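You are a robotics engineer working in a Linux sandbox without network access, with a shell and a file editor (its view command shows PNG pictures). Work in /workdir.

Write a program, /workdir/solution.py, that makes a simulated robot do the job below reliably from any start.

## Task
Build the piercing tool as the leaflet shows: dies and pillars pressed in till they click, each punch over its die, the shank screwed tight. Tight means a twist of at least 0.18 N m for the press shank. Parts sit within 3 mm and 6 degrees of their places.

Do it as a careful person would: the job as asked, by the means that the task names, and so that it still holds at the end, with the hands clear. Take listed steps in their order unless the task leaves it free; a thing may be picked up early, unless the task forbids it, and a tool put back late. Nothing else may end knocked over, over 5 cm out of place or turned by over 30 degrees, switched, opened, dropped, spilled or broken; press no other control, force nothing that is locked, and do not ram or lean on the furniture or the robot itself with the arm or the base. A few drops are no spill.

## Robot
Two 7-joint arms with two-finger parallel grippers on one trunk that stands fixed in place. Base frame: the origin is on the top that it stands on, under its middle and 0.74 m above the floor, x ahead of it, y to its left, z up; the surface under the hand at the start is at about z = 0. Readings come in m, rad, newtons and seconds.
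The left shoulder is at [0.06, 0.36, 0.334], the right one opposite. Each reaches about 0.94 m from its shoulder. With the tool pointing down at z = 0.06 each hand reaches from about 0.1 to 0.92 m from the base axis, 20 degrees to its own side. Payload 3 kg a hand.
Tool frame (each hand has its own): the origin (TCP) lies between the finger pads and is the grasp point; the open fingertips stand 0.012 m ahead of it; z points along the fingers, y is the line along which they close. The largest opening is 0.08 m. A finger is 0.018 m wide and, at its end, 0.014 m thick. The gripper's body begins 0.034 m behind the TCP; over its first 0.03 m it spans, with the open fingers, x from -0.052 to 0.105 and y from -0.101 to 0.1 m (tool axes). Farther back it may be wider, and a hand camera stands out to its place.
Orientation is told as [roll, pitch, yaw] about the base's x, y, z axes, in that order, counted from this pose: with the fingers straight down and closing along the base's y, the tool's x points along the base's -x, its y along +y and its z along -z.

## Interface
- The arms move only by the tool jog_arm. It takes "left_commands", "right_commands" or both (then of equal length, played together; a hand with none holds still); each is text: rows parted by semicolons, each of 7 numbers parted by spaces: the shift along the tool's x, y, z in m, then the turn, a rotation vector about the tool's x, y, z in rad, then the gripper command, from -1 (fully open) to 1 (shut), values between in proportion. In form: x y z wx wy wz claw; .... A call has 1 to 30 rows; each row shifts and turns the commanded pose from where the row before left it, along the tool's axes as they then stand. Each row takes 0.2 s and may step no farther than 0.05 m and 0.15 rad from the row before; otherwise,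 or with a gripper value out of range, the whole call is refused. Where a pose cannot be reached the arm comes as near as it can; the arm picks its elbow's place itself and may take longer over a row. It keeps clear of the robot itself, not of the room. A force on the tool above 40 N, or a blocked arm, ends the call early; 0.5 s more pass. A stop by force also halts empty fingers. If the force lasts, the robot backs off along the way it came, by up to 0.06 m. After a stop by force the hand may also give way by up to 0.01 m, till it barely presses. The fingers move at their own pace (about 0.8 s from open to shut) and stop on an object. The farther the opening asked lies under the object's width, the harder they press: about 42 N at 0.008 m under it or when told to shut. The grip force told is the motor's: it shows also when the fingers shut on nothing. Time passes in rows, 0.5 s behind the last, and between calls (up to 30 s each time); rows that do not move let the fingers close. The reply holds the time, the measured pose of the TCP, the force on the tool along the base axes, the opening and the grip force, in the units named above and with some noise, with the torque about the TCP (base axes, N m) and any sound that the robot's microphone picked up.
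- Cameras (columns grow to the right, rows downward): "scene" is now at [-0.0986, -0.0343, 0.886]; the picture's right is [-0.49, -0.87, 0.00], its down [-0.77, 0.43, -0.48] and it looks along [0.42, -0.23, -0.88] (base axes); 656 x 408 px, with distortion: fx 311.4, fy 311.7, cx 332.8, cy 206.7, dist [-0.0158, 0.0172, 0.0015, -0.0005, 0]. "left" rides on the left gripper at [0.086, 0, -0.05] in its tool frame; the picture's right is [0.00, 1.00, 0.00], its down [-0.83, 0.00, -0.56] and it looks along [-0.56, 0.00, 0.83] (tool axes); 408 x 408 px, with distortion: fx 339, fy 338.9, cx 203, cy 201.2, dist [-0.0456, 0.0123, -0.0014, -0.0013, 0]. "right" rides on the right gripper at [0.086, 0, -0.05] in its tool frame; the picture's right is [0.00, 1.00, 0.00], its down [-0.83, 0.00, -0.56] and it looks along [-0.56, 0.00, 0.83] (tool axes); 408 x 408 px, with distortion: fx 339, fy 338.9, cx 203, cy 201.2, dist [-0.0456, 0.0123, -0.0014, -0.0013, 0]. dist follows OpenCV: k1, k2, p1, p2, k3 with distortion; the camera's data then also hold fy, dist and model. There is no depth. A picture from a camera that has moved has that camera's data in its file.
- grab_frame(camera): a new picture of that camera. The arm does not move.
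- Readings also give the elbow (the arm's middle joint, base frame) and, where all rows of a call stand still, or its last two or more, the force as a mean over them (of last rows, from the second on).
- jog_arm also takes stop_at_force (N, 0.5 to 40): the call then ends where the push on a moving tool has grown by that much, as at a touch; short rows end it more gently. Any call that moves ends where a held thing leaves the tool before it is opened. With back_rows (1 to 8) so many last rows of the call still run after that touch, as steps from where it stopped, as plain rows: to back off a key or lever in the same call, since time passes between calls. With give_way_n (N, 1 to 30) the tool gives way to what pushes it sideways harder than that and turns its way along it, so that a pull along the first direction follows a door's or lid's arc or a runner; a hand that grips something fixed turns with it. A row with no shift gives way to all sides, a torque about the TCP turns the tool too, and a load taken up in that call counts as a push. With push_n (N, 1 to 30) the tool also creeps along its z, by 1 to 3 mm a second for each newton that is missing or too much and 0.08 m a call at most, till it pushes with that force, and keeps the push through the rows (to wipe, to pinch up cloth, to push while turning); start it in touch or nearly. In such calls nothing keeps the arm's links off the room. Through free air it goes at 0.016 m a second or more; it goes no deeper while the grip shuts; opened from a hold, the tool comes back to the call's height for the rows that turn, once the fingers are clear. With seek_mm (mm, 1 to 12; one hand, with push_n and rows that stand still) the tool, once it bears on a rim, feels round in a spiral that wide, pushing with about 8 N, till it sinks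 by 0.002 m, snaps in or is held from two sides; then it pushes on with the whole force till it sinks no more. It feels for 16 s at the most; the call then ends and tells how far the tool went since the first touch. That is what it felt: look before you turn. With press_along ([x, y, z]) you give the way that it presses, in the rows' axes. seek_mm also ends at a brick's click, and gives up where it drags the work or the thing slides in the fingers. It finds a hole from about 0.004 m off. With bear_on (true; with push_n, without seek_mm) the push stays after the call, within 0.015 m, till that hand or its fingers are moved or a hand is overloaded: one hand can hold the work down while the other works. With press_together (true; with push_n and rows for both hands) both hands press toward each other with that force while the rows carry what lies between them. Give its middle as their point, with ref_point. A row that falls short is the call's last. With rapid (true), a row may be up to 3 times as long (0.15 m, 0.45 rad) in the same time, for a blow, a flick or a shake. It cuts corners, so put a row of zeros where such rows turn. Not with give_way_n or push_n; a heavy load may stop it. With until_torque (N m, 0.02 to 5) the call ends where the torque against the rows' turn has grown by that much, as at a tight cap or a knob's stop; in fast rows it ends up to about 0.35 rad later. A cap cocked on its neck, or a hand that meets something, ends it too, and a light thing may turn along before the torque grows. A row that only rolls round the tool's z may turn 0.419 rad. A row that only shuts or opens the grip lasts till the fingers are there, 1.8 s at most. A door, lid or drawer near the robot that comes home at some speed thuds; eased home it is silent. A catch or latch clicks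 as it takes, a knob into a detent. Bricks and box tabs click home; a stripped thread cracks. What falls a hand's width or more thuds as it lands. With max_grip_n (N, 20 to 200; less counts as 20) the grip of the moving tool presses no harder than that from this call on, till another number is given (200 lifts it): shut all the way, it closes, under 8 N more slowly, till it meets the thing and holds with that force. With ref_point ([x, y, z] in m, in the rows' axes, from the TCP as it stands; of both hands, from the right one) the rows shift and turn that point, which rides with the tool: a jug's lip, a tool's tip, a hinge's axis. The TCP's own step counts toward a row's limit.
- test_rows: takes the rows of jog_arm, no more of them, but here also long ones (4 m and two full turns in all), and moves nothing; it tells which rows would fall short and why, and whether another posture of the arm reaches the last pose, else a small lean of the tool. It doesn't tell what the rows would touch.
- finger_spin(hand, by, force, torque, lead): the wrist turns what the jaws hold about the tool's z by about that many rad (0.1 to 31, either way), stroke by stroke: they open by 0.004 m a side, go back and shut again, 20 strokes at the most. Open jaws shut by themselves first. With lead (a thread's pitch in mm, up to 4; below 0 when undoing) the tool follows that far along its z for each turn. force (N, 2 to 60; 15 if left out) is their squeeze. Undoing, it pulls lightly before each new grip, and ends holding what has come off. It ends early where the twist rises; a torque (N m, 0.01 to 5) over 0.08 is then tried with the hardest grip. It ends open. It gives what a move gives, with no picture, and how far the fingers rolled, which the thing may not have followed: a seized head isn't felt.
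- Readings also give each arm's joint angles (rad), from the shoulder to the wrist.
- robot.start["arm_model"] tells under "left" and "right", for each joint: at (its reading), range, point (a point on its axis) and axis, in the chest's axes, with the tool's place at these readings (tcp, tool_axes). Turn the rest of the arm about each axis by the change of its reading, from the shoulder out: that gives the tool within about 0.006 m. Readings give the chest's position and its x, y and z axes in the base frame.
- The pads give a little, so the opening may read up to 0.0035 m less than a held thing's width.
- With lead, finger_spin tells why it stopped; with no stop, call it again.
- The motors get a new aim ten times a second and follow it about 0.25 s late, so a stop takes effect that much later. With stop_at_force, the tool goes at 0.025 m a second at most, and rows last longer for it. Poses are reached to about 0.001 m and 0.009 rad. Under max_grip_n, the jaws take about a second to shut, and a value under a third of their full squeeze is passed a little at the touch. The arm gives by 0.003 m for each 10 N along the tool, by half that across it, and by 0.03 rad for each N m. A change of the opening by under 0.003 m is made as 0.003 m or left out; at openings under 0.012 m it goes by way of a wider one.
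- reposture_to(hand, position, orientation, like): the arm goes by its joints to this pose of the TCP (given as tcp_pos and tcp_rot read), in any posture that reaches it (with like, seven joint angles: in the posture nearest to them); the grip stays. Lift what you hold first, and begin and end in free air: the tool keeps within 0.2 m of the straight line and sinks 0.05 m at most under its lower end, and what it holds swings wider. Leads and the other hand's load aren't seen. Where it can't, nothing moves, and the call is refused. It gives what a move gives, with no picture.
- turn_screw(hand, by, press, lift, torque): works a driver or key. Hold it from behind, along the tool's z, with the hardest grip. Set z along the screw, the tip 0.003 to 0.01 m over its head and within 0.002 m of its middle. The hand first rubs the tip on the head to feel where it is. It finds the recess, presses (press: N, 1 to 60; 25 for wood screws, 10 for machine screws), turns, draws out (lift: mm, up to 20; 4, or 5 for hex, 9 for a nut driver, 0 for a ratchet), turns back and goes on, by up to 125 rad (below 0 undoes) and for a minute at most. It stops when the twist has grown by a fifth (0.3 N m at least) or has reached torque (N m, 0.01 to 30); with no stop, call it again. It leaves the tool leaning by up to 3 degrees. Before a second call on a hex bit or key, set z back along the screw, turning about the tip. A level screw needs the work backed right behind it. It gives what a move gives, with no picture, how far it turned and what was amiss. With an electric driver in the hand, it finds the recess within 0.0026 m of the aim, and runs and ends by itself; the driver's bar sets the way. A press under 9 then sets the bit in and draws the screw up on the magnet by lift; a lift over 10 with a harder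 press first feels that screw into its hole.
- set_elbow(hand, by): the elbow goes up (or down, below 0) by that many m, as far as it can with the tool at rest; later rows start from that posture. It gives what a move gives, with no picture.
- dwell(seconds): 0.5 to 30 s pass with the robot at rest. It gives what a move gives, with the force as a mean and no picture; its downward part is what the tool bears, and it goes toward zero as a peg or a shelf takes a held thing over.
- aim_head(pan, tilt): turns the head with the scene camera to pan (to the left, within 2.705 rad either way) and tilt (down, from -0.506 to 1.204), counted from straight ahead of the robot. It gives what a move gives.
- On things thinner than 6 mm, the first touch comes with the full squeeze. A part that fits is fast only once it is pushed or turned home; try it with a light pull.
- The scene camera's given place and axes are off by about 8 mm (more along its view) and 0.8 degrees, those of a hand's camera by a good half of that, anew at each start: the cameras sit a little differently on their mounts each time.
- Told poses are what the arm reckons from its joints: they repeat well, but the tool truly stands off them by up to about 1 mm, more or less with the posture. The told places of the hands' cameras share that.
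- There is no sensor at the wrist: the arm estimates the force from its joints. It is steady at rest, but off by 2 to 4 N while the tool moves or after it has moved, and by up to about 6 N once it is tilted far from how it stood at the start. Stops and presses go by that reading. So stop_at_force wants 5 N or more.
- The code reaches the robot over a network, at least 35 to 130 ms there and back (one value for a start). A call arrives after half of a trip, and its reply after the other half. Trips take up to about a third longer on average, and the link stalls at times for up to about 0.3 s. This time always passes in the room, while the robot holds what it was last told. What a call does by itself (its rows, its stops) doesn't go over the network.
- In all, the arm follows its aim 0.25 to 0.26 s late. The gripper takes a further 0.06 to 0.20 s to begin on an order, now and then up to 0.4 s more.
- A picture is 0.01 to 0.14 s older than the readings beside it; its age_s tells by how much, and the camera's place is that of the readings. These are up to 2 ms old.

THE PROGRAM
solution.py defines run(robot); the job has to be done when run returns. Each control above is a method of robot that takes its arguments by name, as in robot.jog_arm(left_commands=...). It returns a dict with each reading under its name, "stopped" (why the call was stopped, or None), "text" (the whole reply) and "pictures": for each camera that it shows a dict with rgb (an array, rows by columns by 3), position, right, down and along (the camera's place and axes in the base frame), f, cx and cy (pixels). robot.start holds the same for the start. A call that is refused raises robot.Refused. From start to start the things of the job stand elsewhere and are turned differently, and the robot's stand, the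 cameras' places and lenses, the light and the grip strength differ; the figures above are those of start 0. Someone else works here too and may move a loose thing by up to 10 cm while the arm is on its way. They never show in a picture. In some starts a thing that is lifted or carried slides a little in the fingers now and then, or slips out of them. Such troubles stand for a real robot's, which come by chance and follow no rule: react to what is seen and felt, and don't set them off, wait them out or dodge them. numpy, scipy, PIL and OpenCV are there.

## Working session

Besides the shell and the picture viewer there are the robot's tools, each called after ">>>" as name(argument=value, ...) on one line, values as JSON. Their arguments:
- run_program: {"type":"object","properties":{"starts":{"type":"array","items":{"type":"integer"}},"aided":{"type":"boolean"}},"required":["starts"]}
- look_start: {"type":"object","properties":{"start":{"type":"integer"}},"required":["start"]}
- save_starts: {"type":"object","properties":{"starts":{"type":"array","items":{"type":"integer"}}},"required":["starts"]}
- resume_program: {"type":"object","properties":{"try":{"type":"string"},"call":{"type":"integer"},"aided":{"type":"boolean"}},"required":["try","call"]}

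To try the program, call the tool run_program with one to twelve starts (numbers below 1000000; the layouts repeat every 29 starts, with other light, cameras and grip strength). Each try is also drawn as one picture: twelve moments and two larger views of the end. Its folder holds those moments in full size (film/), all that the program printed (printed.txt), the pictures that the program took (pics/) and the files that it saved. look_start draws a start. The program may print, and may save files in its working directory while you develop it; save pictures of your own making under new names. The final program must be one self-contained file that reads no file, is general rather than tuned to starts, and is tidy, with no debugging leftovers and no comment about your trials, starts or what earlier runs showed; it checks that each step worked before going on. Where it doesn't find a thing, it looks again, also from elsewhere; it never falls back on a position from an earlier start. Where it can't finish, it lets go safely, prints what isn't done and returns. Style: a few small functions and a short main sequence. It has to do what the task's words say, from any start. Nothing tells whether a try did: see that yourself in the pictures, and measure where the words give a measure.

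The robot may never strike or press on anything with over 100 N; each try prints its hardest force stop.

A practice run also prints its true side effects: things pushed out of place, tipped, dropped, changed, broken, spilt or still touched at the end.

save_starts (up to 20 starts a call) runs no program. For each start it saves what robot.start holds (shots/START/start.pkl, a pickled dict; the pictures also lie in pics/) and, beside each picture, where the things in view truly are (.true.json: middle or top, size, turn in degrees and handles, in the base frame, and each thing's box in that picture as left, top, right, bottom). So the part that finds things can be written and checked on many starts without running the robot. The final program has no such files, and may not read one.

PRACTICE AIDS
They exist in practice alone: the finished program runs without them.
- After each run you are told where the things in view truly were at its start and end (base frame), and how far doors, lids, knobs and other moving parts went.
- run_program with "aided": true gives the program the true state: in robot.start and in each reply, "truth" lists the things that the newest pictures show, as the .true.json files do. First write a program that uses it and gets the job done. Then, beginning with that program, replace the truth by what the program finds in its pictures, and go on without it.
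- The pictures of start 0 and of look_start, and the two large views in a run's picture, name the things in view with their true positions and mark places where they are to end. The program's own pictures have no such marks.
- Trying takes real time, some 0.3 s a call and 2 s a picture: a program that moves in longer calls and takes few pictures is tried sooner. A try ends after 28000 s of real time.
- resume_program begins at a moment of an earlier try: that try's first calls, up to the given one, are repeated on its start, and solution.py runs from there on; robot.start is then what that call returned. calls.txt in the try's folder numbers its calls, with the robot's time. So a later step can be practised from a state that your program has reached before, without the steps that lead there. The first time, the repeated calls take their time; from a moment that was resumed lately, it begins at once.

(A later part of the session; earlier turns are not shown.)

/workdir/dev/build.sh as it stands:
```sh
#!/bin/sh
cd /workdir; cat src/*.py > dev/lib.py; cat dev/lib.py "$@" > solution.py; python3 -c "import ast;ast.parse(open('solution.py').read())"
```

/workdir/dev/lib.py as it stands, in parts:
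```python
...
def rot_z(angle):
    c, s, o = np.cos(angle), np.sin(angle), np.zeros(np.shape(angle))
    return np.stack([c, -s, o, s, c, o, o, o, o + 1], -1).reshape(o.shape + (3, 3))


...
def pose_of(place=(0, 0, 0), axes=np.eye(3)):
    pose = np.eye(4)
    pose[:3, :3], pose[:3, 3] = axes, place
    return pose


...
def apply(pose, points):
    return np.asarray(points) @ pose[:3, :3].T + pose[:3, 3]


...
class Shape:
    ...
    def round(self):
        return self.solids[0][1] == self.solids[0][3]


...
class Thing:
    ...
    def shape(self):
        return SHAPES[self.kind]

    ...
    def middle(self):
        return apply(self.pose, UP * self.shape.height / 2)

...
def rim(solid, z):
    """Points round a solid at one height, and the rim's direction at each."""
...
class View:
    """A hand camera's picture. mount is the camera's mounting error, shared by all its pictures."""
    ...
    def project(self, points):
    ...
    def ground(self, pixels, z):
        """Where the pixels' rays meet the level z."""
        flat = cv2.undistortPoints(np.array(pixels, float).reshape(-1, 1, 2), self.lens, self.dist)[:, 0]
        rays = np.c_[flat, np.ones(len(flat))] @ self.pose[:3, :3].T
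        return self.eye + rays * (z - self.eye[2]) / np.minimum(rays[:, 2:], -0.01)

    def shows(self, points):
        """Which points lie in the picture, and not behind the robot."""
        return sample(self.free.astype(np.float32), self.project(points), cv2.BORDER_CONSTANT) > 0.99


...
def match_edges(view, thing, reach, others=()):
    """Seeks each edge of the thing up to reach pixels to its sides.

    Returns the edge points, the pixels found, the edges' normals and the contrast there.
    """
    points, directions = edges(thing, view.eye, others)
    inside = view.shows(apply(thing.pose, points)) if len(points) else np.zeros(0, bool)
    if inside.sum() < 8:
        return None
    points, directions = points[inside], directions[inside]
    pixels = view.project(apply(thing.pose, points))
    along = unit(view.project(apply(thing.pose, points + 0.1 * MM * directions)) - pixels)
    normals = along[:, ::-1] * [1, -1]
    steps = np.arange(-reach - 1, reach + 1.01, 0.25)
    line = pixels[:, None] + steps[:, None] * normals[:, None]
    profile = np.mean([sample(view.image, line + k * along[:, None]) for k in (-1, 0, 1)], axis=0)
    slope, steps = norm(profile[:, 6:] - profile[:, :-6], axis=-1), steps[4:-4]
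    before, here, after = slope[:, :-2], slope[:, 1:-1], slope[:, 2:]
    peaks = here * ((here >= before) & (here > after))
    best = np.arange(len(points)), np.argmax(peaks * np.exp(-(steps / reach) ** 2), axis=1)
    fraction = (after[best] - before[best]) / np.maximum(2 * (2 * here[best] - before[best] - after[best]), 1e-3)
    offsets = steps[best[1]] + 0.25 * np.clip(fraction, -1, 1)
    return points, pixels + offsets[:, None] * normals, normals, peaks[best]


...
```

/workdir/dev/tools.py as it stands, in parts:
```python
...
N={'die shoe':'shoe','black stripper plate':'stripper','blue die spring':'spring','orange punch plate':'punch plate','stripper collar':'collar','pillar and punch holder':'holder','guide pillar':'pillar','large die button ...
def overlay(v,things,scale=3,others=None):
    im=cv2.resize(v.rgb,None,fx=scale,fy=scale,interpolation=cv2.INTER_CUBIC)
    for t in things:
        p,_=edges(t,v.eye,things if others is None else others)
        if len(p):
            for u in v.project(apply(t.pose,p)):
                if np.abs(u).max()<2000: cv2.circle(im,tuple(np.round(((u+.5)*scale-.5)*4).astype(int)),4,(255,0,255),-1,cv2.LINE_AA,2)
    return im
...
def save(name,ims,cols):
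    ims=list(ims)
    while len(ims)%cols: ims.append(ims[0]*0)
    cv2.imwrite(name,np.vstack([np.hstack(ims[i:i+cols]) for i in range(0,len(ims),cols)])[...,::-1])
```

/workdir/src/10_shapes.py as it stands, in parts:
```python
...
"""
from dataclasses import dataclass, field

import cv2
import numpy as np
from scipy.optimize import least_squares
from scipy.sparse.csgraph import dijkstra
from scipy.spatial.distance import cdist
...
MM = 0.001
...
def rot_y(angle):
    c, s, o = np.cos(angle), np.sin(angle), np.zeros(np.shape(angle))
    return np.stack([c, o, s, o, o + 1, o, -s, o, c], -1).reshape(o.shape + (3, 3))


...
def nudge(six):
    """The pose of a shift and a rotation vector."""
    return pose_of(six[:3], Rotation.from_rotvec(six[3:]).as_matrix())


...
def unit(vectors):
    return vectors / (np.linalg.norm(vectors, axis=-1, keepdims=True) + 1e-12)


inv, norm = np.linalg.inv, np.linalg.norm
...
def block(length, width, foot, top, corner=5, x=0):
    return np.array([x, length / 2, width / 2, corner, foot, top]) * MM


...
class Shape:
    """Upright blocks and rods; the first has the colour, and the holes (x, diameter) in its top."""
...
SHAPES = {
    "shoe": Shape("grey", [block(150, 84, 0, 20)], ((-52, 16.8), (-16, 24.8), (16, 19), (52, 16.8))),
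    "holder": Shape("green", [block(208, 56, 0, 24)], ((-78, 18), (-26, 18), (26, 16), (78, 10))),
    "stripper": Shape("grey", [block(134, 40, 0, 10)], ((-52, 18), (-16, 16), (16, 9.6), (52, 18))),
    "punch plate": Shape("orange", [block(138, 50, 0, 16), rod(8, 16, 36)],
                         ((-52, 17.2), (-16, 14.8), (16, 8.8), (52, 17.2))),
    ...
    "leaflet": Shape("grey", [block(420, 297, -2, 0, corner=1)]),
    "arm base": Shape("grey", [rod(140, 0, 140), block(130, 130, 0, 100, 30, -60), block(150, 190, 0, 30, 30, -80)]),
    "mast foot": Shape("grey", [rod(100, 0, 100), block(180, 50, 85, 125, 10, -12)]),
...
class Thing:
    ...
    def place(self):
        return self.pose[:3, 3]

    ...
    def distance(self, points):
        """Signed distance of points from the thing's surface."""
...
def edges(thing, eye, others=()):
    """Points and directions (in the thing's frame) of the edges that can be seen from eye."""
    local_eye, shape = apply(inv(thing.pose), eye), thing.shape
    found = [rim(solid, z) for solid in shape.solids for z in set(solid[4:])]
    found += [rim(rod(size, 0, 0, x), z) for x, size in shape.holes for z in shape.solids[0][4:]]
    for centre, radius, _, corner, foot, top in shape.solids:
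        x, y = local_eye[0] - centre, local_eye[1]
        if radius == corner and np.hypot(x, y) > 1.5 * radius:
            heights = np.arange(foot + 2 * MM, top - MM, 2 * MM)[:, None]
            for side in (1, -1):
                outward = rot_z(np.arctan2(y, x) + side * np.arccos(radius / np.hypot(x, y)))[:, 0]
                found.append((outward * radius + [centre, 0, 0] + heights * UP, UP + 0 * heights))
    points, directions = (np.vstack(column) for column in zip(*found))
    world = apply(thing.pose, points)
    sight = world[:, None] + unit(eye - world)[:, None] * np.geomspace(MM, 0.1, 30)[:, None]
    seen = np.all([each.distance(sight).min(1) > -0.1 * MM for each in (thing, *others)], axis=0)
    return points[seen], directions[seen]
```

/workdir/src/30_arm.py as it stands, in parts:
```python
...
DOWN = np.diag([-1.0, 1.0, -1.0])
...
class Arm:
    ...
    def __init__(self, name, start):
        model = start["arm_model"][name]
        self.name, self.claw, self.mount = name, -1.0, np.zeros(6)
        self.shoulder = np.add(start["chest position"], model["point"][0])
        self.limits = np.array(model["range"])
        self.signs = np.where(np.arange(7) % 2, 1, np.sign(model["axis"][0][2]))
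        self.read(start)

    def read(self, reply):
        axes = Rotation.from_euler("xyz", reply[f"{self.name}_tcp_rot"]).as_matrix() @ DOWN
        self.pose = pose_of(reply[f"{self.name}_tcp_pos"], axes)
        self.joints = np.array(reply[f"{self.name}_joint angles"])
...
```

```bash
cd /workdir; grep -E '^(travel|zero|dwell|x\.|y\.|z)' runs/009_start9/printed.txt | sed -E 's/ +/ /g' | head -48
```

```text
travel [-1.4 -0.1 0.2] [ 2. -2. 3.] [-0.096 -0.714 0.393 2.686 0.278 1.143 -0.407] t26.2
zero [ 0.1 0.2 -0.2] [ 0. -2. 4.] [-0.094 -0.721 0.389 2.69 0.279 1.147 -0.408] t27.8
zero [-0.3 -0.1 -0.1] [ 0. -2. 4.] [-0.094 -0.719 0.389 2.69 0.279 1.147 -0.408] t28.6
zero [-0.3 -0.1 -0.1] [ 0. -2. 4.] [-0.094 -0.719 0.389 2.69 0.279 1.147 -0.408] t29.4
zero x10 [-0.3 -0.1 -0.1] [ 0. -2. 4.] [-0.094 -0.719 0.389 2.69 0.279 1.147 -0.408] t32.0
dwell [-0.3 -0.1 -0.1] [ 0. -2. 4.] [-0.094 -0.719 0.389 2.69 0.279 1.147 -0.408] t34.6
x.1 [-0.4 -0.1 -0.1] [ 0. -2. 4.] [-0.094 -0.719 0.389 2.69 0.279 1.147 -0.408] t35.4
x.1 [-0.5 -0.1 -0.1] [ 0. -2. 4.] [-0.094 -0.719 0.389 2.69 0.279 1.147 -0.408] t36.3
x.1 [-0.6 -0.1 -0.1] [ 0. -2. 4.] [-0.094 -0.719 0.389 2.69 0.279 1.147 -0.408] t37.1
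x.1 [-0.7 -0.1 -0.1] [ 0. -2. 4.] [-0.094 -0.719 0.389 2.69 0.279 1.147 -0.408] t37.9
x.1 [-0.8 -0.1 -0.1] [ 0. -2. 4.] [-0.094 -0.719 0.389 2.69 0.279 1.147 -0.408] t38.7
x.1 [-0.9 -0.1 -0.1] [ 0. -2. 4.] [-0.094 -0.719 0.389 2.69 0.279 1.147 -0.408] t39.5
x.1 [ 0.2 -0.6 -0.1] [ 0. -2. 4.] [-0.094 -0.723 0.387 2.691 0.279 1.147 -0.41 ] t40.3
x.1 [ 0. -0.5 -0.1] [ 0. -2. 4.] [-0.094 -0.723 0.389 2.691 0.279 1.147 -0.41 ] t41.1
x.3 [-0.3 -0.5 -0.1] [ 0. -2. 4.] [-0.094 -0.723 0.389 2.691 0.279 1.147 -0.41 ] t41.9
x.3 [-0.6 -0.5 -0.1] [ 0. -2. 4.] [-0.094 -0.723 0.389 2.691 0.279 1.147 -0.41 ] t42.8
x.3 [ 0.1 -0.2 0. ] [ 0. -2. 4.] [-0.093 -0.726 0.387 2.695 0.279 1.148 -0.41 ] t43.6
x.3 [-0.2 -0.2 0. ] [ 0. -2. 4.] [-0.093 -0.726 0.387 2.693 0.279 1.148 -0.41 ] t44.4
x.3 [-0.5 -0.2 0. ] [ 0. -2. 4.] [-0.093 -0.726 0.387 2.693 0.279 1.148 -0.41 ] t45.2
x.3 [ 0.2 -0.3 0.2] [ 0. -3. 4.] [-0.093 -0.73 0.386 2.697 0.279 1.148 -0.412] t46.0
y.5 [ 0.4 -0.1 0. ] [ 0. -2. 4.] [-0.091 -0.731 0.387 2.697 0.281 1.15 -0.41 ] t46.9
y.5 [-0.5 -0.2 0.4] [ 0. -2. 4.] [-0.091 -0.728 0.387 2.695 0.281 1.148 -0.408] t47.7
y.5 [-0.2 0.2 0.1] [ 0. -3. 4.] [-0.089 -0.731 0.389 2.697 0.281 1.15 -0.407] t48.5
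y.5 [-0.2 -0.3 0.3] [ 0. -2. 4.] [-0.089 -0.73 0.389 2.697 0.281 1.15 -0.407] t49.3
y.5 [0.4 0.3 0.2] [ 0. -2. 4.] [-0.087 -0.733 0.389 2.698 0.283 1.15 -0.405] t50.1
y.5 [ 0.4 -0.2 0.3] [ 0. -2. 4.] [-0.087 -0.733 0.389 2.698 0.283 1.15 -0.405] t51.0
z1 [ 0.4 -0.3 0.6] [ 0. -2. 4.] [-0.087 -0.731 0.391 2.7 0.283 1.148 -0.405] t51.8
z1 [ 0.4 -0.3 -0.5] [ 0. -2. 4.] [-0.087 -0.731 0.391 2.7 0.283 1.148 -0.405] t52.6
z1 [ 0.2 -0.3 -0.2] [ 0. -2. 4.] [-0.087 -0.73 0.391 2.704 0.284 1.143 -0.405] t53.4
z1 [ 0.4 -0.5 -0.1] [ 0. -2. 4.] [-0.087 -0.73 0.393 2.705 0.284 1.14 -0.405] t54.2
z1 [ 0.2 -0.2 0. ] [ 0. -2. 4.] [-0.087 -0.728 0.393 2.707 0.284 1.136 -0.405] t55.0
z1 [ 0.3 -0.5 0. ] [ 0. -2. 4.] [-0.086 -0.726 0.393 2.709 0.286 1.133 -0.405] t55.9
z-2 [ 0.1 -0.5 0. ] [ 0. -2. 4.] [-0.086 -0.73 0.391 2.705 0.284 1.14 -0.405] t56.7
z-2 [ 0.4 -0.4 0. ] [ 0. -2. 4.] [-0.086 -0.731 0.389 2.702 0.283 1.145 -0.405] t57.5
z-2 [ 0.1 -0.5 0. ] [ 0. -3. 4.] [-0.086 -0.733 0.387 2.698 0.281 1.15 -0.405] t58.3
z5 [ 0.2 -0.2 -0.3] [ 0. -2. 4.] [-0.086 -0.728 0.391 2.707 0.284 1.138 -0.405] t59.1
z-5 [ 0.6 -0.3 -0.1] [ 0. -3. 4.] [-0.086 -0.733 0.387 2.698 0.281 1.15 -0.403] t59.9
z5 [ 0.1 -0.2 -0.2] [ 0. -2. 4.] [-0.084 -0.728 0.389 2.707 0.283 1.138 -0.403] t60.7
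z-5 [-0.6 -0.1 0.3] [ 0. -2. 4.] [-0.084 -0.73 0.387 2.697 0.281 1.148 -0.401] t61.5
z5 [-0.7 0.1 -0.4] [ 0. -2. 4.] [-0.084 -0.724 0.391 2.704 0.283 1.136 -0.401] t62.3
z-5 [-0.4 0. 0.1] [ 0. -2. 4.] [-0.084 -0.73 0.387 2.697 0.279 1.15 -0.401] t63.1
z5 slow [-0.4 0.1 -0.8] [ 0. -2. 4.] [-0.082 -0.724 0.389 2.705 0.283 1.136 -0.401] t65.8
z-5 slow [-0.2 -0. 0.4] [ 0. -2. 4.] [-0.082 -0.73 0.386 2.697 0.279 1.148 -0.4 ] t68.4
z5 slow [-0.3 -0.1 -0.4] [ 0. -2. 4.] [-0.08 -0.724 0.387 2.705 0.281 1.136 -0.4 ] t71.0
z-5 slow [-0.2 -0. -0.5] [ 0. -3. 4.] [-0.08 -0.73 0.384 2.697 0.278 1.15 -0.4 ] t73.6
z5 slow [-0.1 -0. -0.3] [ 0. -2. 4.] [-0.079 -0.726 0.387 2.705 0.281 1.136 -0.4 ] t76.2
z-5 slow [ 0.1 -0.2 0.1] [ 0. -2. 4.] [-0.079 -0.73 0.382 2.697 0.278 1.15 -0.4 ] t78.8
z5 stop [-0.1 -0. -0.5] [ 0. -2. 4.] [-0.079 -0.724 0.386 2.705 0.279 1.136 -0.4 ] t80.5
```

```bash
cd /workdir
cat >> dev/tools.py <<'E'
def true_things(truth):
    out=[]
    for t in truth:
        P=pose_of(t['centre'][:2]+[t['foot_top_z'][0]],rot_z(np.radians(t['yaw'])))
        if t['name'] in N and t['tilt']<5: out.append(Thing(N[t['name']],P))
    return out
E
cat > tmp/t.py <<'E'
import sys;sys.path.insert(0,'dev')
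from tools import *
ims=[]
for s in (0,2,7,13,16,47):
    d=pickle.load(open(f'runs/007_start{s}/survey.pkl','rb'))
    T=true_things(d['truth']);st={}
    best=[]
    for w in d['views']:
        v=View(w['pic'],np.zeros(6))
        L=np.log(cv2.GaussianBlur(v.rgb.astype(np.float32),(0,0),1)+4)
        a,b,l=L[...,0]-L[...,1],L[...,2]-L[...,1],L[...,1]
        m=(a>.05)&(a<.5)&(b<-.15)&(b>-.8)
        a0,b0,l0=[np.median(c[m]) for c in(a,b,l)]
        st.setdefault('wood',[]).append((a0,b0,l0,a[m].std(),b[m].std()))
        n=sum(bool(v.shows(t.middle[None])[0]) for t in T)
        vis=np.dstack([128+(a-a0)*300,128+(l-l0)*100,128+(b-b0)*300]).clip(0,255).astype(np.uint8)
        best.append((n,w['h'],np.hstack([v.rgb,vis])))
    best.sort(key=lambda c:-c[0]);ims.append(best[0][2])
    W=np.array(st['wood']);print(s,W[:6].mean(0).round(2),W[6:].mean(0).round(2),W[:6].std(0).round(2)[:3])
save('tmp/a.png',ims,2)
E
python3 tmp/t.py
```

```text
0 [ 0.21 -0.29  4.73  0.02  0.04] [ 0.19 -0.27  4.87  0.02  0.04] [0.   0.01 0.06]
2 [ 0.24 -0.35  4.66  0.03  0.04] [ 0.23 -0.34  4.72  0.03  0.04] [0.   0.   0.05]
7 [ 0.12 -0.27  4.74  0.02  0.04] [ 0.08 -0.22  4.9   0.02  0.04] [0.   0.01 0.07]
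13 [ 0.2  -0.36  4.7   0.03  0.04] [ 0.2  -0.35  4.83  0.03  0.04] [0.   0.   0.05]
16 [ 0.23 -0.33  4.81  0.02  0.04] [ 0.23 -0.34  4.71  0.03  0.04] [0.   0.   0.04]
47 [ 0.14 -0.26  4.69  0.02  0.04] [ 0.13 -0.26  4.5   0.02  0.03] [0.   0.   0.04]
```

View /workdir/tmp/a.png

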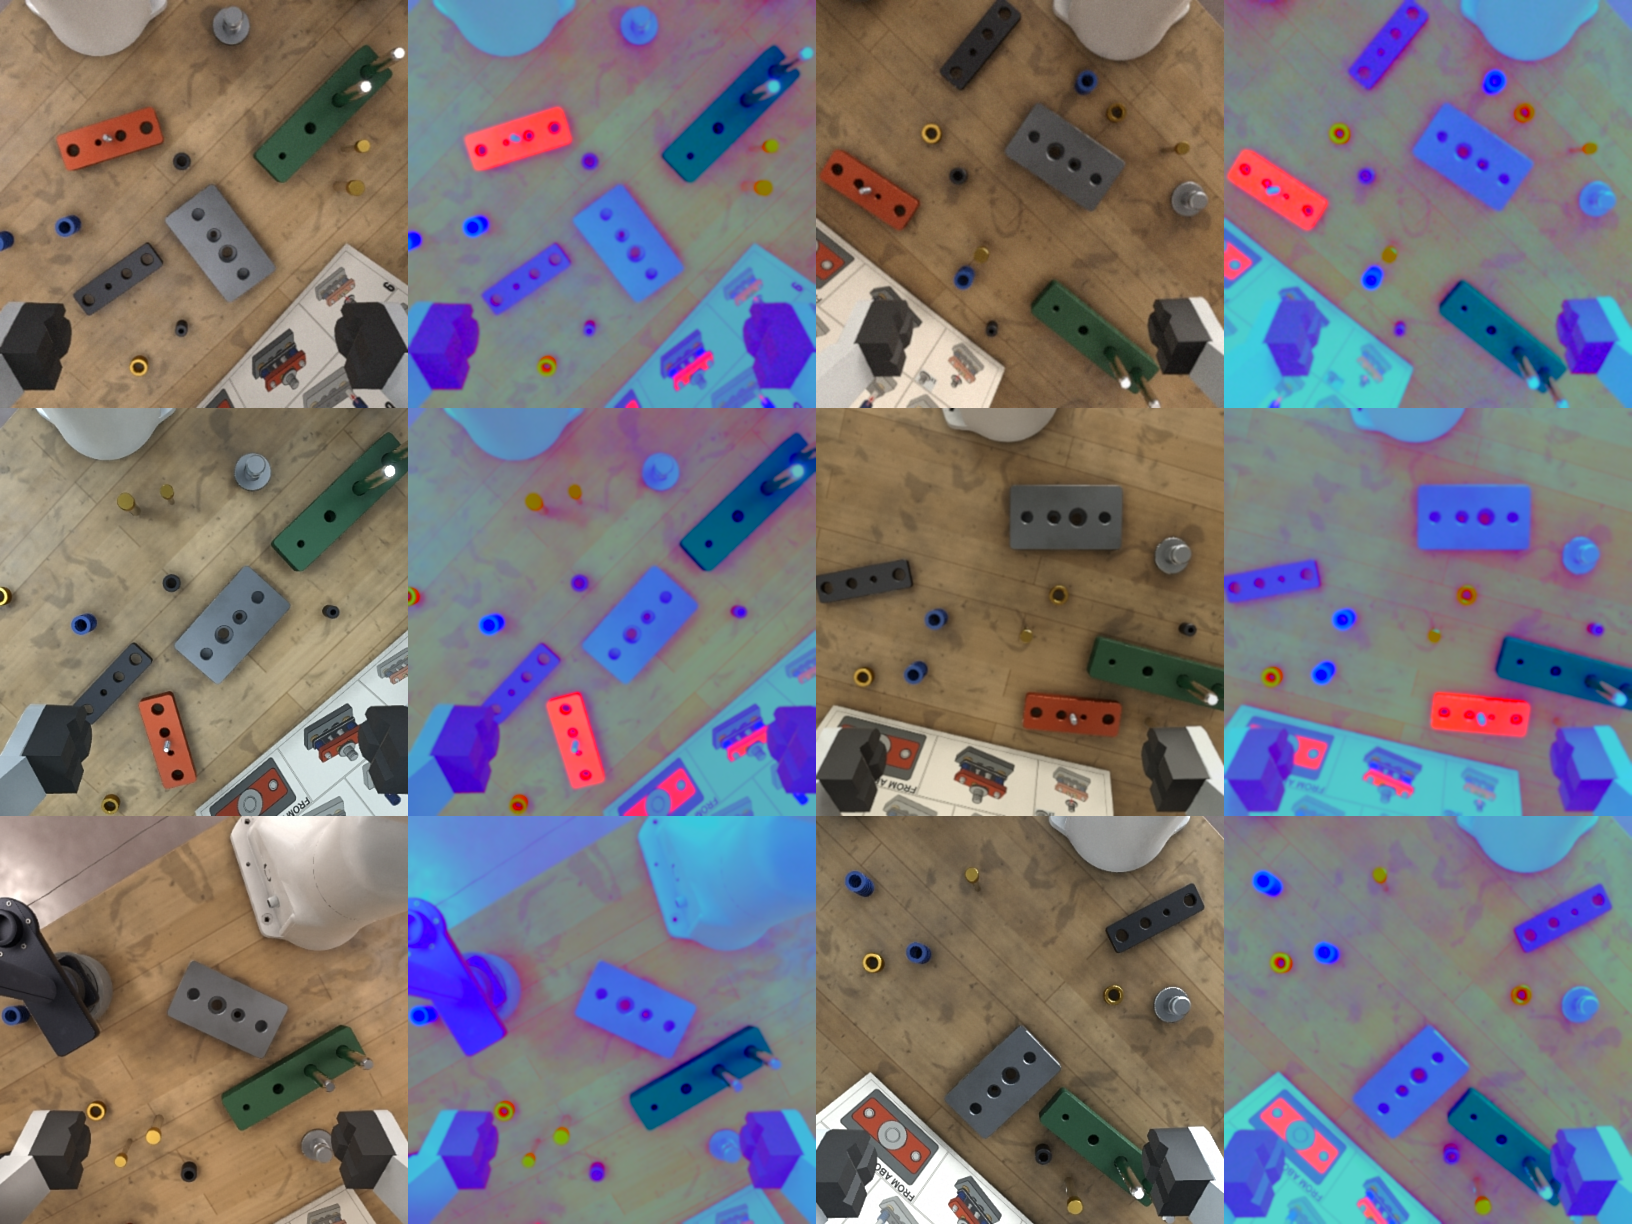

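```bash
cd /workdir; cat > tmp/t.py <<'E'
import sys;sys.path.insert(0,'dev')
from tools import *
st={}
for s in (0,2,7,13,16,47):
    d=pickle.load(open(f'runs/007_start{s}/survey.pkl','rb'))
    T=true_things(d['truth'])
    for w in d['views']:
        v=View(w['pic'],np.zeros(6));v.free[290:,:90]=0;v.free[290:,-90:]=0
        L=np.log(cv2.GaussianBlur(v.rgb.astype(np.float32),(0,0),1)+4)
        a,b,l=L[...,0]-L[...,1],L[...,2]-L[...,1],L[...,1]
        m=(a>.05)&(a<.5)&(b<-.15)&(b>-.8)
        F=np.dstack([c-np.median(c[m]) for c in(a,b,l)])
        for t in T:
            if t.kind=='pillar' or not v.shows(t.middle[None]+[[.03,0,0],[-.03,0,0],[0,.03,0],[0,-.03,0]]).all(): continue
            so=t.shape.solids[0];pts=np.vstack([rim(so,z)[0] for z in so[4:]])
            M=np.zeros((408,408),np.uint8);cv2.fillConvexPoly(M,cv2.convexHull(v.project(apply(t.pose,pts)).round().astype(np.int32)),1)
            f=F[cv2.dilate(M,np.ones((3,3)))>0];k=np.hypot(f[:,0],f[:,1]);f=f[k>np.percentile(k,55)]
            st.setdefault(t.kind,[]).append(np.median(f,0))
for k,x in st.items():
    x=np.array(x);print('%-12s'%k,len(x),*[np.percentile(x[:,i],[5,25,50,75,95]).round(2) for i in range(3)])
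E
python3 tmp/t.py
```

```text
small punch  24 [-0.01  0.01  0.02  0.04  0.05] [-0.54 -0.51 -0.5  -0.47 -0.35] [-0.28 -0.23 -0.09  0.02  0.35]
large punch  23 [-0.01  0.01  0.02  0.04  0.05] [-0.57 -0.54 -0.51 -0.47 -0.4 ] [-0.2  -0.14  0.08  0.2   0.4 ]
holder       27 [-0.66 -0.63 -0.62 -0.6  -0.58] [-0.02 -0.    0.01  0.02  0.03] [-0.51 -0.46 -0.41 -0.36 -0.31]
shoe         20 [-0.23 -0.22 -0.21 -0.21 -0.2 ] [0.31 0.32 0.33 0.34 0.34] [-0.28 -0.24 -0.12  0.01  0.2 ]
large die    25 [-0.17 -0.13 -0.12 -0.11 -0.09] [0.23 0.24 0.27 0.29 0.3 ] [-1.19 -1.11 -1.05 -0.96 -0.72]
small die    25 [-0.15 -0.14 -0.12 -0.11 -0.08] [0.21 0.23 0.25 0.27 0.29] [-1.04 -0.97 -0.92 -0.84 -0.54]
shank        16 [-0.21 -0.2  -0.2  -0.19 -0.19] [0.29 0.3  0.31 0.31 0.32] [-0.18 -0.11 -0.05  0.01  0.62]
spring       41 [-0.65 -0.58 -0.54 -0.51 -0.47] [0.81 0.86 0.89 0.93 0.98] [-1.21 -0.98 -0.82 -0.72 -0.6 ]
stripper     21 [-0.21 -0.19 -0.19 -0.18 -0.18] [0.32 0.33 0.34 0.35 0.35] [-1.05 -0.96 -0.85 -0.73 -0.51]
punch plate  21 [0.6  0.63 0.65 0.68 0.7 ] [-0.23 -0.2  -0.17 -0.15 -0.12] [-0.69 -0.65 -0.55 -0.48 -0.41]
collar       40 [0.04 0.07 0.08 0.1  0.12] [-0.6  -0.55 -0.51 -0.46 -0.42] [-0.59 -0.42 -0.35 -0.22 -0.  ]
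```

```bash
cd /workdir; python3 - <<'E'
import re
s=open('src/10_shapes.py').read()
s=s.replace("from scipy.optimize import least_squares\n","").replace("from dataclasses import dataclass, field","from dataclasses import dataclass\nfrom functools import cached_property")
s=s.replace('''    "arm base": Shape''','''    "far side": Shape("grey", [block(1200, 1200, 0, 270)]),
    "arm base": Shape''')
s=s.replace('''    seen = np.all([each.distance(sight).min(1) > -0.1 * MM for each in (thing, *others)], axis=0)
    return points[seen], directions[seen]''','''    near = [each for each in others if each is not thing and each.distance(sight[::8, ::4]).min() < 0.04]
    seen = np.all([each.distance(sight).min(1) > -0.1 * MM for each in (thing, *near)], axis=0)
    return points[seen], directions[seen]''').replace("np.geomspace(MM, 0.1, 30)","np.geomspace(MM, 0.2, 32)")
open('src/10_shapes.py','w').write(s)
E
cat > src/20_vision.py <<'E'
# ---------------------------------------------------------------- pictures and edge fitting

class View:
    """A hand camera's picture, with the tool's pose at that moment."""

    def __init__(self, picture, arm):
        self.mount, self.tool = arm.mount, arm.pose
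        axes = camera_axes(picture)
        self.told = pose_of(arm.pose[:3, 3] + axes @ arm.camera_offset, axes)
        self.lens = np.array([[picture["f"], 0, picture["cx"]],
                              [0, picture.get("fy", picture["f"]), picture["cy"]], [0, 0, 1]])
        self.dist = np.array(picture.get("dist", np.zeros(5)), float)
        self.image = cv2.GaussianBlur(np.asarray(picture["rgb"], np.float32), (0, 0), 0.7)
        self.free = np.ones(self.image.shape[:2], np.float32)
        for side in (1, -1):
            finger = [(x, side * (arm.opening / 2 + y), z) for x in (-0.012, 0.012)
                      for y, z in ((-0.002, 0.014), (0.019, 0.014), (0.03, -0.03), (-0.002, -0.03))]
            self.fill(self.free, apply(arm.pose, finger), 0)

    @property
    def pose(self):
        return self.told @ nudge(self.mount)

    @property
    def eye(self):
        return self.pose[:3, 3]

    def project(self, points):
        x, y, z = np.moveaxis(apply(inv(self.pose), points), -1, 0)
        x, y = (np.clip(v / np.maximum(z, MM), -2, 2) for v in (x, y))
        (k1, k2, p1, p2, k3), r = self.dist, x * x + y * y
        gain = 1 + r * (k1 + r * (k2 + r * k3))
        bent = np.stack([x * gain + 2 * p1 * x * y + p2 * (r + 2 * x * x),
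                         y * gain + 2 * p2 * x * y + p1 * (r + 2 * y * y)], -1)
        return bent * np.diag(self.lens)[:2] + self.lens[:2, 2]

    def ground(self, pixels, z):
        """Where the pixels' rays meet the level z."""
        flat = cv2.undistortPoints(np.array(pixels, float).reshape(-1, 1, 2), self.lens, self.dist)[:, 0]
        rays = np.c_[flat, np.ones(len(flat))] @ self.pose[:3, :3].T
        return self.eye + rays * (z - self.eye[2]) / np.minimum(rays[:, 2:], -0.01)

    def fill(self, mask, points, value):
        cv2.fillConvexPoly(mask, cv2.convexHull(self.project(points).round().astype(np.int32)), value)

    def at(self, mask, points):
        """A mask's values at the points; 0 outside the picture and behind the fingers."""
        return sample(mask * self.free, self.project(points), cv2.BORDER_CONSTANT)

    @cached_property
    def colours(self):
        """A mask for each colour, judged against the wood's tint so that the light does not matter."""
        red, light, blue = np.moveaxis(np.log(cv2.GaussianBlur(self.image, (0, 0), 0.7) + 4), -1, 0)
        red, blue = red - light, blue - light
        woody = (abs(red - 0.22) < 0.22) & (abs(blue + 0.38) < 0.24)
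        red, light, blue = (each - np.median(each[woody] if woody.any() else each) for each in (red, light, blue))
        grey = (abs(blue - 0.34) < 0.21) & (red > -0.4)
        return {"gold": (blue < -0.25) & (red < 0.3), "orange": red > 0.35, "green": (red < -0.35) & (blue < 0.2),
                "blue": blue > 0.55, "grey": grey, "white": grey & (light > 0), "wood": np.hypot(red, blue) < 0.12}


def camera_axes(picture):
    return Rotation.from_matrix(np.c_[picture["right"], picture["down"], picture["along"]]).as_matrix()


def sample(image, pixels, border=cv2.BORDER_REPLICATE):
    grid = pixels.astype(np.float32).reshape(len(pixels), -1, 2)
    values = cv2.remap(image, grid, None, cv2.INTER_LINEAR, borderMode=border)
    return values.reshape(pixels.shape[:-1] + image.shape[2:])


def match_edges(view, thing, reach, others):
    """Seeks each edge of the thing up to reach pixels to its sides.

    Returns the edge points, the pixels found, the edges' normals and the contrast there; None if few show.
    """
    if abs(view.project(thing.middle) - view.lens[:2, 2]).max() > 2 * view.lens[0, 2]:
        return None
    points, directions = edges(thing, view.eye, others)
    if len(points) < 8 or (shown := view.at(1, apply(thing.pose, points)) > 0.99).sum() < 8:
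        return None
    points, directions = points[shown], directions[shown]
    pixels = view.project(apply(thing.pose, points))
    along = unit(view.project(apply(thing.pose, points + 0.1 * MM * directions)) - pixels)
    normals = along[:, ::-1] * [1, -1]
    steps = np.arange(-reach - 1, reach + 1.01, 0.25)
    line = pixels[:, None] + steps[:, None] * normals[:, None]
    profile = np.mean([sample(view.image, line + k * along[:, None]) for k in (-1, 0, 1)], axis=0)
    slope, steps = norm(profile[:, 6:] - profile[:, :-6], axis=-1), steps[4:-4]
    before, here, after = slope[:, :-2], slope[:, 1:-1], slope[:, 2:]
    peaks = here * ((here >= before) & (here > after))
    best = np.arange(len(points)), np.argmax(peaks * np.exp(-(steps / reach) ** 2), axis=1)
    fraction = (after[best] - before[best]) / np.maximum(2 * (2 * here[best] - before[best] - after[best]), 1e-3)
    offsets = steps[best[1]] + 0.25 * np.clip(fraction, -1, 1)
    return points, pixels + offsets[:, None] * normals, normals, np.minimum(peaks[best] / 25, 1) ** 2


def misfit(view, points, match):
    """How many pixels the points lie beside the edges found for them."""
    return ((view.project(points) - match[1]) * match[2]).sum(-1)


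def support(views, thing, others=()):
    """The share of the thing's edges that the views bear out; 0 if none shows it."""
    matches = [(view, match) for view in views if (match := match_edges(view, thing, 3, others))]
    votes = [match[3] * np.exp(-(misfit(view, apply(thing.pose, match[0]), match) / 1.2) ** 2) for view, match in matches]
    return np.concatenate(votes).mean() if votes else 0.0


class Body:
    """Things that move as one. play is how far they may well be off, along and about the frame's axes."""

    def __init__(self, things, play=None, frame=None):
        self.things, self.frame = things, things[0].pose if frame is None else frame
        self.play = np.array([0.01, 0.01, 0.0005, 0, 0, 0.1 * (not things[0].shape.round)] if play is None else play)
        self.within = [inv(self.frame) @ thing.pose for thing in things]

    def move(self, six):
        for thing, within in zip(self.things, self.within):
            thing.pose = self.frame @ nudge(six) @ within


def leverage(frame, points, slopes):
    """How shifts along and turns about a frame's axes change the misfits."""
    return np.c_[slopes @ frame[:3, :3], np.cross(points - frame[:3, 3], slopes) @ frame[:3, :3]]


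def align(views, bodies, others=(), reaches=(6, 3, 2), mounts=()):
    """Moves the bodies, and mends the cameras' mounts, till the edges lie on those in the views."""
    play = np.array([body.play for body in bodies] + [[0.005] * 3 + [0.008] * 3] * len(mounts))
    values = np.array([np.zeros(6)] * len(bodies) + list(mounts))
    for reach in reaches:
        matches = [(i, view, thing, match) for i, body in enumerate(bodies) for thing in body.things for view in views
                   if (match := match_edges(view, thing, reach, others))]
        for _ in range(3):
            stiffness, pull = np.eye(play.size), (values / np.maximum(play, 1e-9)).ravel()
            for i, view, thing, match in matches:
                points = apply(thing.pose, match[0])
                errors = misfit(view, points + 1e-5 * np.eye(4)[:, None, :3], match)
                slopes, levers = (errors[:3] - errors[3]).T / 1e-5, np.zeros((len(points), *play.shape))
                levers[:, i] = leverage(bodies[i].frame, points, slopes)
                for j in (j for j, mount in enumerate(mounts) if mount is view.mount):
                    levers[:, len(bodies) + j] = -leverage(view.pose, points, slopes)
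                levers = (levers * play).reshape(len(points), -1)
                weighed = levers.T * match[3] / (1 + (3 * errors[3] / reach) ** 2)
                stiffness, pull = stiffness + weighed @ levers, pull + weighed @ errors[3]
            values -= np.linalg.solve(stiffness, pull).reshape(play.shape) * play
            for body, six in zip(bodies, values):
                body.move(six)
            for mount, six in zip(mounts, values[len(bodies):]):
                mount[:] = six


E
cat > src/25_finding.py <<'E'
# ---------------------------------------------------------------- finding things

def find_leaflet(views):
    """The sheet that leans back from the robot, and the ground behind it, where other people's things lie."""
    lean, dice = nudge([0, 0, 0.133, 1.06, 0, 0]), np.random.default_rng(0)
    sheet = apply(lean, np.mgrid[-0.2:0.201:0.05, -0.14:0.141:0.056, :1].reshape(3, -1).T)
    papers = [view.colours["white"] - 3.0 * view.colours["wood"] for view in views]
    guesses = dice.uniform([0.2, -0.5, -2.8], [0.9, 0.5, -0.35], (5000, 3))
    for spread in (0.03, 0.02, 0.01, 0.005, 0.002, 0):
        points = sheet @ rot_z(-guesses[:, 2]) + guesses[:, None] * [1, 1, 0]
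        best = np.argsort(-sum(view.at(paper, points).sum(1) for view, paper in zip(views, papers)))[:50]
        guesses = np.repeat(guesses[best], 20, axis=0) + dice.normal(0, spread, (1000, 3)) * [1, 1, 4]
    foot = pose_of(guesses[0] * [1, 1, 0], rot_z(guesses[0, 2]))
    return [Thing("leaflet", foot @ lean), Thing("far side", foot @ pose_of((0, 0.69, 0)))]


def blobs(view, colour):
    """The convex outlines of a colour's patches."""
    mask = (view.colours[colour] * view.free).astype(np.uint8)
    mask = cv2.morphologyEx(mask, cv2.MORPH_CLOSE, np.ones((3, 3)))
    outlines = cv2.findContours(mask, cv2.RETR_EXTERNAL, cv2.CHAIN_APPROX_SIMPLE)[0]
    return [cv2.convexHull(each).astype(np.float32) for each in outlines if cv2.contourArea(each) > 20]


def outline(view, thing):
    """The convex outline of the thing's coloured solid."""
    solid = thing.shape.solids[0]
    points = apply(thing.pose, np.vstack([rim(solid, z)[0] for z in solid[4:]]))
    return cv2.convexHull(view.project(points).astype(np.float32))


def overlap(a, b):
    shared = cv2.intersectConvexConvex(a, b)[0]
    return shared / (cv2.contourArea(a) + cv2.contourArea(b) - shared)


def guesses(view, kind):
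    """Ways for a thing of this kind to stand so that it explains a patch of its colour."""
    shape = SHAPES[kind]
    height = shape.solids[0][4:].mean()
    for blob in blobs(view, shape.colour):
        centre, sides, angle = cv2.minAreaRect(view.ground(blob, height)[:, :2].astype(np.float32))
        heading = np.radians(angle + 90 * (sides[1] > sides[0]))
        for turn in [0] if shape.round else [heading, heading + np.pi]:
            thing = Thing(kind, pose_of((*centre, 0), rot_z(turn)))
            if overlap(outline(view, thing), blob) > 0.45:
                yield thing


def likeness(views, thing, others):
    """How well the thing's edges and its colour show in the views, from 0 to 1."""
    hits = shown = 0
    for view in views:
        solid = np.zeros_like(view.free)
        cv2.fillConvexPoly(solid, outline(view, thing).round().astype(np.int32), 1)
        hits += (solid * view.free * view.colours[thing.shape.colour]).sum()
        shown += (solid * view.free).sum()
    return support(views, thing, others) * min(hits / (shown + 1) / 0.6, 1)


def find(views, kinds, known):
    """All things of these kinds that the views show besides the known ones, the surest first."""
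    found = []
    for view in views:
        for thing in (thing for kind in kinds for thing in guesses(view, kind)):
            if all(each.distance(thing.middle) > 0 for each in known):
                align([view], [Body([thing])], known, (8, 4, 2))
                if likeness([view], thing, known) > 0.25 and not any(alike(thing, each) for _, each in found):
                    align(views, [Body([thing])], known, (6, 3))
                    found.append((likeness(views, thing, known), thing))
    chosen = []
    for score, thing in sorted(found, key=lambda pair: -pair[0]):
        if score > 0.25 and all(each.distance(thing.middle) > 0.004 for each in chosen):
            chosen.append(thing)
            thing.score = score
    return chosen


def alike(a, b):
    return a.kind == b.kind and norm(a.place - b.place) < 0.006 and a.pose[:3, 0] @ b.pose[:3, 0] > 0.9


E
python3 - <<'E'
s=open('/workdir/src/30_arm.py').read()
s=s.replace('''        self.read(start)

    def read''','''        self.read(start)
        self.aim, picture = self.pose, start["pictures"][name]
        self.camera_offset = (picture["position"] - self.pose[:3, 3]) @ camera_axes(picture)

    def read''')
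open('/workdir/src/30_arm.py','w').write(s)
s=open('/workdir/dev/tools.py').read()
s=s.replace("cv2.resize(v.rgb,","cv2.resize(v.rgb if hasattr(v,'rgb') else v.image.astype(np.uint8),")
s+='''
class Stub:
    def __init__(s,**k): s.__dict__.update(k)
OFFSET=np.array([0,-.0423,-.0908])
def mkview(pic,tool,opening,mount):
    v=View(pic,Stub(mount=mount,pose=tool,opening=opening,camera_offset=OFFSET));v.rgb=pic['rgb'];return v
def survey(s):
    d=pickle.load(open(f'/workdir/runs/007_start{s}/survey.pkl','rb'));M={'left':np.zeros(6),'right':np.zeros(6)};V=[]
    for w in d['views']:
        h,r=w['h'],w['read']
        V.append(mkview(w['pic'],pose_of(r[h+'_tcp_pos'],Rotation.from_euler('xyz',r[h+'_tcp_rot']).as_matrix()@DOWN),r[h+'_gripper_width'],M[h]))
    return V,M,d['truth']
FRAME=[Thing("mast foot", np.eye(4)), Thing("mast", pose_of((-0.007, 0, 0.11), rot_y(-0.2)))]+[Thing('arm base',pose_of((.06,y,0))) for y in(.36,-.36)]
KINDS=[k for k in list(SHAPES)[:12] if k!='pillar']
'''
open('/workdir/dev/tools.py','w').write(s)
E
sh dev/build.sh; cat > tmp/t.py <<'E'
import sys;sys.path.insert(0,'dev')
from tools import *
for s in (0,2,7,13,16,47):
    V,M,truth=survey(s);T=true_things(truth);t0=time.time()
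    L=find_leaflet(V);t1=time.time()
    tl=[t for t in truth if 'piercing tool' in t['name']][0];P=pose_of(tl['centre'][:2]+[0],rot_z(np.radians(tl['yaw'])))
    print(s,'leaflet',((inv(P)@L[0].pose)[:3,3]*1e3).round(0),round(np.degrees(np.arctan2(*(inv(P)@L[0].pose)[1::-1,0])),1),'%.1fs'%(t1-t0))
    F=find(V,KINDS,FRAME+L);out=[]
    for f in F:
        m=min([t for t in T if t.kind==f.kind],key=lambda t:norm(t.place-f.place));e=norm(m.place-f.place)*1e3
        out.append('%s %.2f %s'%(f.kind,f.score,('%.0f'%e+('' if f.shape.round or m.pose[:3,0]@f.pose[:3,0]>.9 else ' FLIP')) if e<15 else 'FALSE %s'%f.place.round(2)))
    print('   ','; '.join(out),'%.1fs'%(time.time()-t1))
E
python3 tmp/t.py
```

```text
0 leaflet [ -3. -26. 133.] -2.0 0.9s
    spring 0.80 4; collar 0.80 3; spring 0.80 4; punch plate 0.65 4; small die 0.63 4; collar 0.57 4; stripper 0.57 4; small punch 0.55 FALSE [ 0.67 -0.39 -0.  ]; shoe 0.55 4; holder 0.49 2; large die 0.47 4; shank 0.44 3; large punch 0.44 2; small punch 0.38 2 10.8s
2 leaflet [  2. -22. 133.] -1.2 0.8s
    shoe 0.58 9; punch plate 0.55 7; spring 0.54 5; holder 0.46 8; spring 0.45 6; large die 0.43 4; small punch 0.42 4; collar 0.42 5; small die 0.38 2; collar 0.37 5; shank 0.37 5; stripper 0.35 6; large punch 0.29 4 13.8s
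7 leaflet [ -5. -23. 133.] 0.2 0.7s
    spring 0.95 8; collar 0.70 9; spring 0.66 10; punch plate 0.57 9; collar 0.42 8; shoe 0.42 9; large die 0.40 9; stripper 0.37 9; large punch 0.35 11; small punch 0.35 9; small punch 0.30 10; holder 0.30 4; large die 0.27 FALSE [ 0.14 -0.16 -0.  ] 12.4s
13 leaflet [  2. -19. 133.] -2.3 0.8s
    large die 0.61 2; punch plate 0.58 3; shoe 0.55 4; spring 0.54 3; spring 0.52 4; shank 0.51 3; small die 0.49 3; collar 0.46 2; holder 0.42 4; collar 0.41 4; stripper 0.36 2; large punch 0.29 3; stripper 0.27 FALSE [ 0.38 -0.05  0.  ]; small punch 0.26 3 13.0s
16 leaflet [ -2. -26. 133.] -0.7 0.6s
    spring 0.68 5; shoe 0.58 5; punch plate 0.56 9; small die 0.49 3; small die 0.45 FALSE [0.31 0.   0.  ]; spring 0.43 5; shank 0.43 3; holder 0.41 6; collar 0.39 3; collar 0.38 2; large punch 0.37 6; stripper 0.33 4; small punch 0.29 8 11.3s
47 leaflet [  3. -18. 133.] -1.2 0.6s
    punch plate 0.74 3; small die 0.60 3; spring 0.59 4; shoe 0.54 3; spring 0.54 4; stripper 0.51 3; shank 0.50 3; small punch 0.48 4; collar 0.46 4; holder 0.45 4; large die 0.44 4; large punch 0.43 4; collar 0.39 2 7.2s
```

```bash
cd /workdir; python3 - <<'E'
s=open('src/25_finding.py').read()
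a=s.index("def find(views"); b=s.index("def alike")
s=s[:a]+'''def find(views, kinds, known):
    """All things of these kinds that the views show besides the known ones, the surest first."""
    found = []
    for view in views:
        for thing in (thing for kind in kinds for thing in guesses(view, kind) if apart(view, thing, known)):
            align([view], [Body([thing])], known, (8, 4, 2))
            if likeness([view], thing, known) > 0.25 and not any(alike(thing, each[1]) for each in found):
                align(views, [Body([thing])], known, (6, 3))
                found.append((likeness(views, thing, known), thing, view))
    chosen = []
    for score, thing, view in sorted(found, key=lambda each: -each[0]):
        if score > 0.2 and apart(view, thing, chosen):
            chosen.append(thing)
            thing.score = score
    return chosen


def apart(view, thing, others):
    """Whether the thing stands clear of the others, and its patch in the view is none of theirs."""
    patch = outline(view, thing)
    return all(each.distance(thing.middle) > 0.004 and
               (each.shape.colour != thing.shape.colour or overlap(outline(view, each), patch) < 0.3) for each in others)


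'''+s[b:]
open('src/25_finding.py','w').write(s)
E
sh dev/build.sh; cat > tmp/t.py <<'E'
import sys;sys.path.insert(0,'dev')
from tools import *
np.set_printoptions(suppress=True,linewidth=200)
for s in (0,2,7,13,16,47):
    V,M,truth=survey(s);T=true_things(truth);t1=time.time()
    L=find_leaflet(V)
    F=find(V,['shoe','punch plate','holder'],FRAME+L)
    align(V,[Body([f]) for f in F],FRAME+L+F,(12,8,4,2),list(M.values()))
    print(s,[f.kind for f in F],[(m*1e3).round(1) for m in M.values()])
    F=find(V,KINDS,FRAME+L);out=[]
    for f in F:
        m=min([t for t in T if t.kind==f.kind],key=lambda t:norm(t.place-f.place));e=norm(m.place-f.place)*1e3
        out.append('%s %.2f %s'%(f.kind,f.score,('%.0f'%e+('' if f.shape.round or m.pose[:3,0]@f.pose[:3,0]>.9 else ' FLIP')) if e<15 else 'FALSE %s'%f.place.round(2)))
    print('   ','; '.join(out),'%.1fs'%(time.time()-t1))
    align(V,[Body([f]) for f in F],FRAME+L+F,(4,2),list(M.values()));print('  ',[(m*1e3).round(1) for m in M.values()])
E
python3 tmp/t.py
```

```text
0 ['punch plate', 'shoe', 'holder'] [array([ 2.5,  2.7, -9. , -0.7,  2.9,  8.3]), array([-1.6,  2.8, -0.3,  4. ,  9.1,  1.3])]
    spring 0.90 1; spring 0.89 1; shoe 0.87 2; collar 0.87 2; large die 0.86 2; small die 0.82 2; punch plate 0.81 1; holder 0.77 2; collar 0.74 1; stripper 0.72 1; large punch 0.67 2; small punch 0.60 2; shank 0.57 1 18.5s
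   [array([ 2.2,  1.7, -8.3, -1.9,  3.1,  6.9]), array([-1.9,  2.4,  0.1,  3.2, 10.7,  0.2])]
2 ['shoe', 'punch plate', 'holder'] [array([-3.6, -0.1, -3.3,  2.6,  2.5,  3.4]), array([-3.6,  0.2,  2. ,  1.5,  8.2, -3.8])]
    punch plate 0.73 7; spring 0.69 4; shoe 0.66 7; large die 0.59 4; spring 0.55 2; small die 0.54 2; holder 0.51 6; stripper 0.51 5; collar 0.50 2; shank 0.50 4; small punch 0.40 1; collar 0.39 2; large punch 0.31 1 25.5s
   [array([-4.3,  0.6, -6.2,  3.4,  4.4,  3. ]), array([-3. ,  0.8, -0.5,  1.6,  6.7, -3.5])]
7 ['punch plate', 'shoe', 'holder'] [array([-4.9,  3.3,  0.3,  6.6,  2.8,  2.1]), array([-4. ,  5.3,  1. , -2.1, -6.9, -2.6])]
    spring 0.94 1; spring 0.93 2; large die 0.88 2; punch plate 0.87 2; shoe 0.84 2; small punch 0.83 1; collar 0.82 2; large punch 0.77 1; collar 0.75 2; stripper 0.72 2; small die 0.72 2; holder 0.69 1; shank 0.53 1 11.0s
   [array([-3.6,  2.9,  1.2,  5.6,  0. ,  1.6]), array([-4.9,  5. ,  1.4, -2.9, -4.9, -2.6])]
13 ['punch plate', 'shoe', 'holder'] [array([ 3.3, -2.6, -0.4, -2. , -5. ,  3.6]), array([-0.2,  3.2,  5.4,  6.5, -6.3, -5. ])]
    spring 0.89 2; spring 0.84 2; punch plate 0.81 2; shoe 0.77 3; large die 0.75 2; collar 0.74 2; collar 0.68 2; small die 0.63 2; stripper 0.61 3; shank 0.58 2; holder 0.55 3; small punch 0.38 2; large punch 0.34 1; stripper 0.30 FALSE [ 0.38 -0.05 -0.  ]; shank 0.23 FALSE [0.61 0.19 0.  ] 10.6s
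   [array([ 3.4, -3.5, -0.4, -2.3, -5.6,  3.8]), array([ 0.5,  4.1,  5.1,  7.8, -5.6, -4.3])]
16 ['shoe', 'punch plate', 'holder'] [array([ -0.6,  -1.8,  -9.2, -16.8,  -4.1,  -4.6]), array([ 3.1,  1.9,  7.1,  1.3, -8.8,  2. ])]
    spring 0.88 3; spring 0.85 2; shoe 0.83 1; small die 0.82 1; large die 0.82 2; punch plate 0.79 3; holder 0.73 1; collar 0.69 2; large punch 0.68 2; collar 0.65 2; small punch 0.62 2; shank 0.57 1; stripper 0.55 2 12.3s
   [array([ -2.7,   0.1,  -9. , -12.4,   0.9,  -3.9]), array([ 1.5,  1.3,  7.9, -0.7, -4.9,  2.3])]
47 ['punch plate', 'shoe', 'holder'] [array([ 3. ,  2.1,  0.8,  6.5, -1.8,  7.5]), array([-0.5,  5.3,  4.7,  6.4, -3.5,  5.1])]
    spring 0.90 1; spring 0.88 2; punch plate 0.82 0; small die 0.76 1; shoe 0.75 2; collar 0.71 1; stripper 0.68 1; collar 0.67 1; large die 0.66 2; shank 0.64 1; holder 0.62 2; small punch 0.61 1; large punch 0.47 2 9.3s
   [array([ 3.5,  2.3,  1.5,  7.5, -1.9,  7.1]), array([-1.7,  5.6,  5.3,  6.4, -0.3,  5.9])]
```

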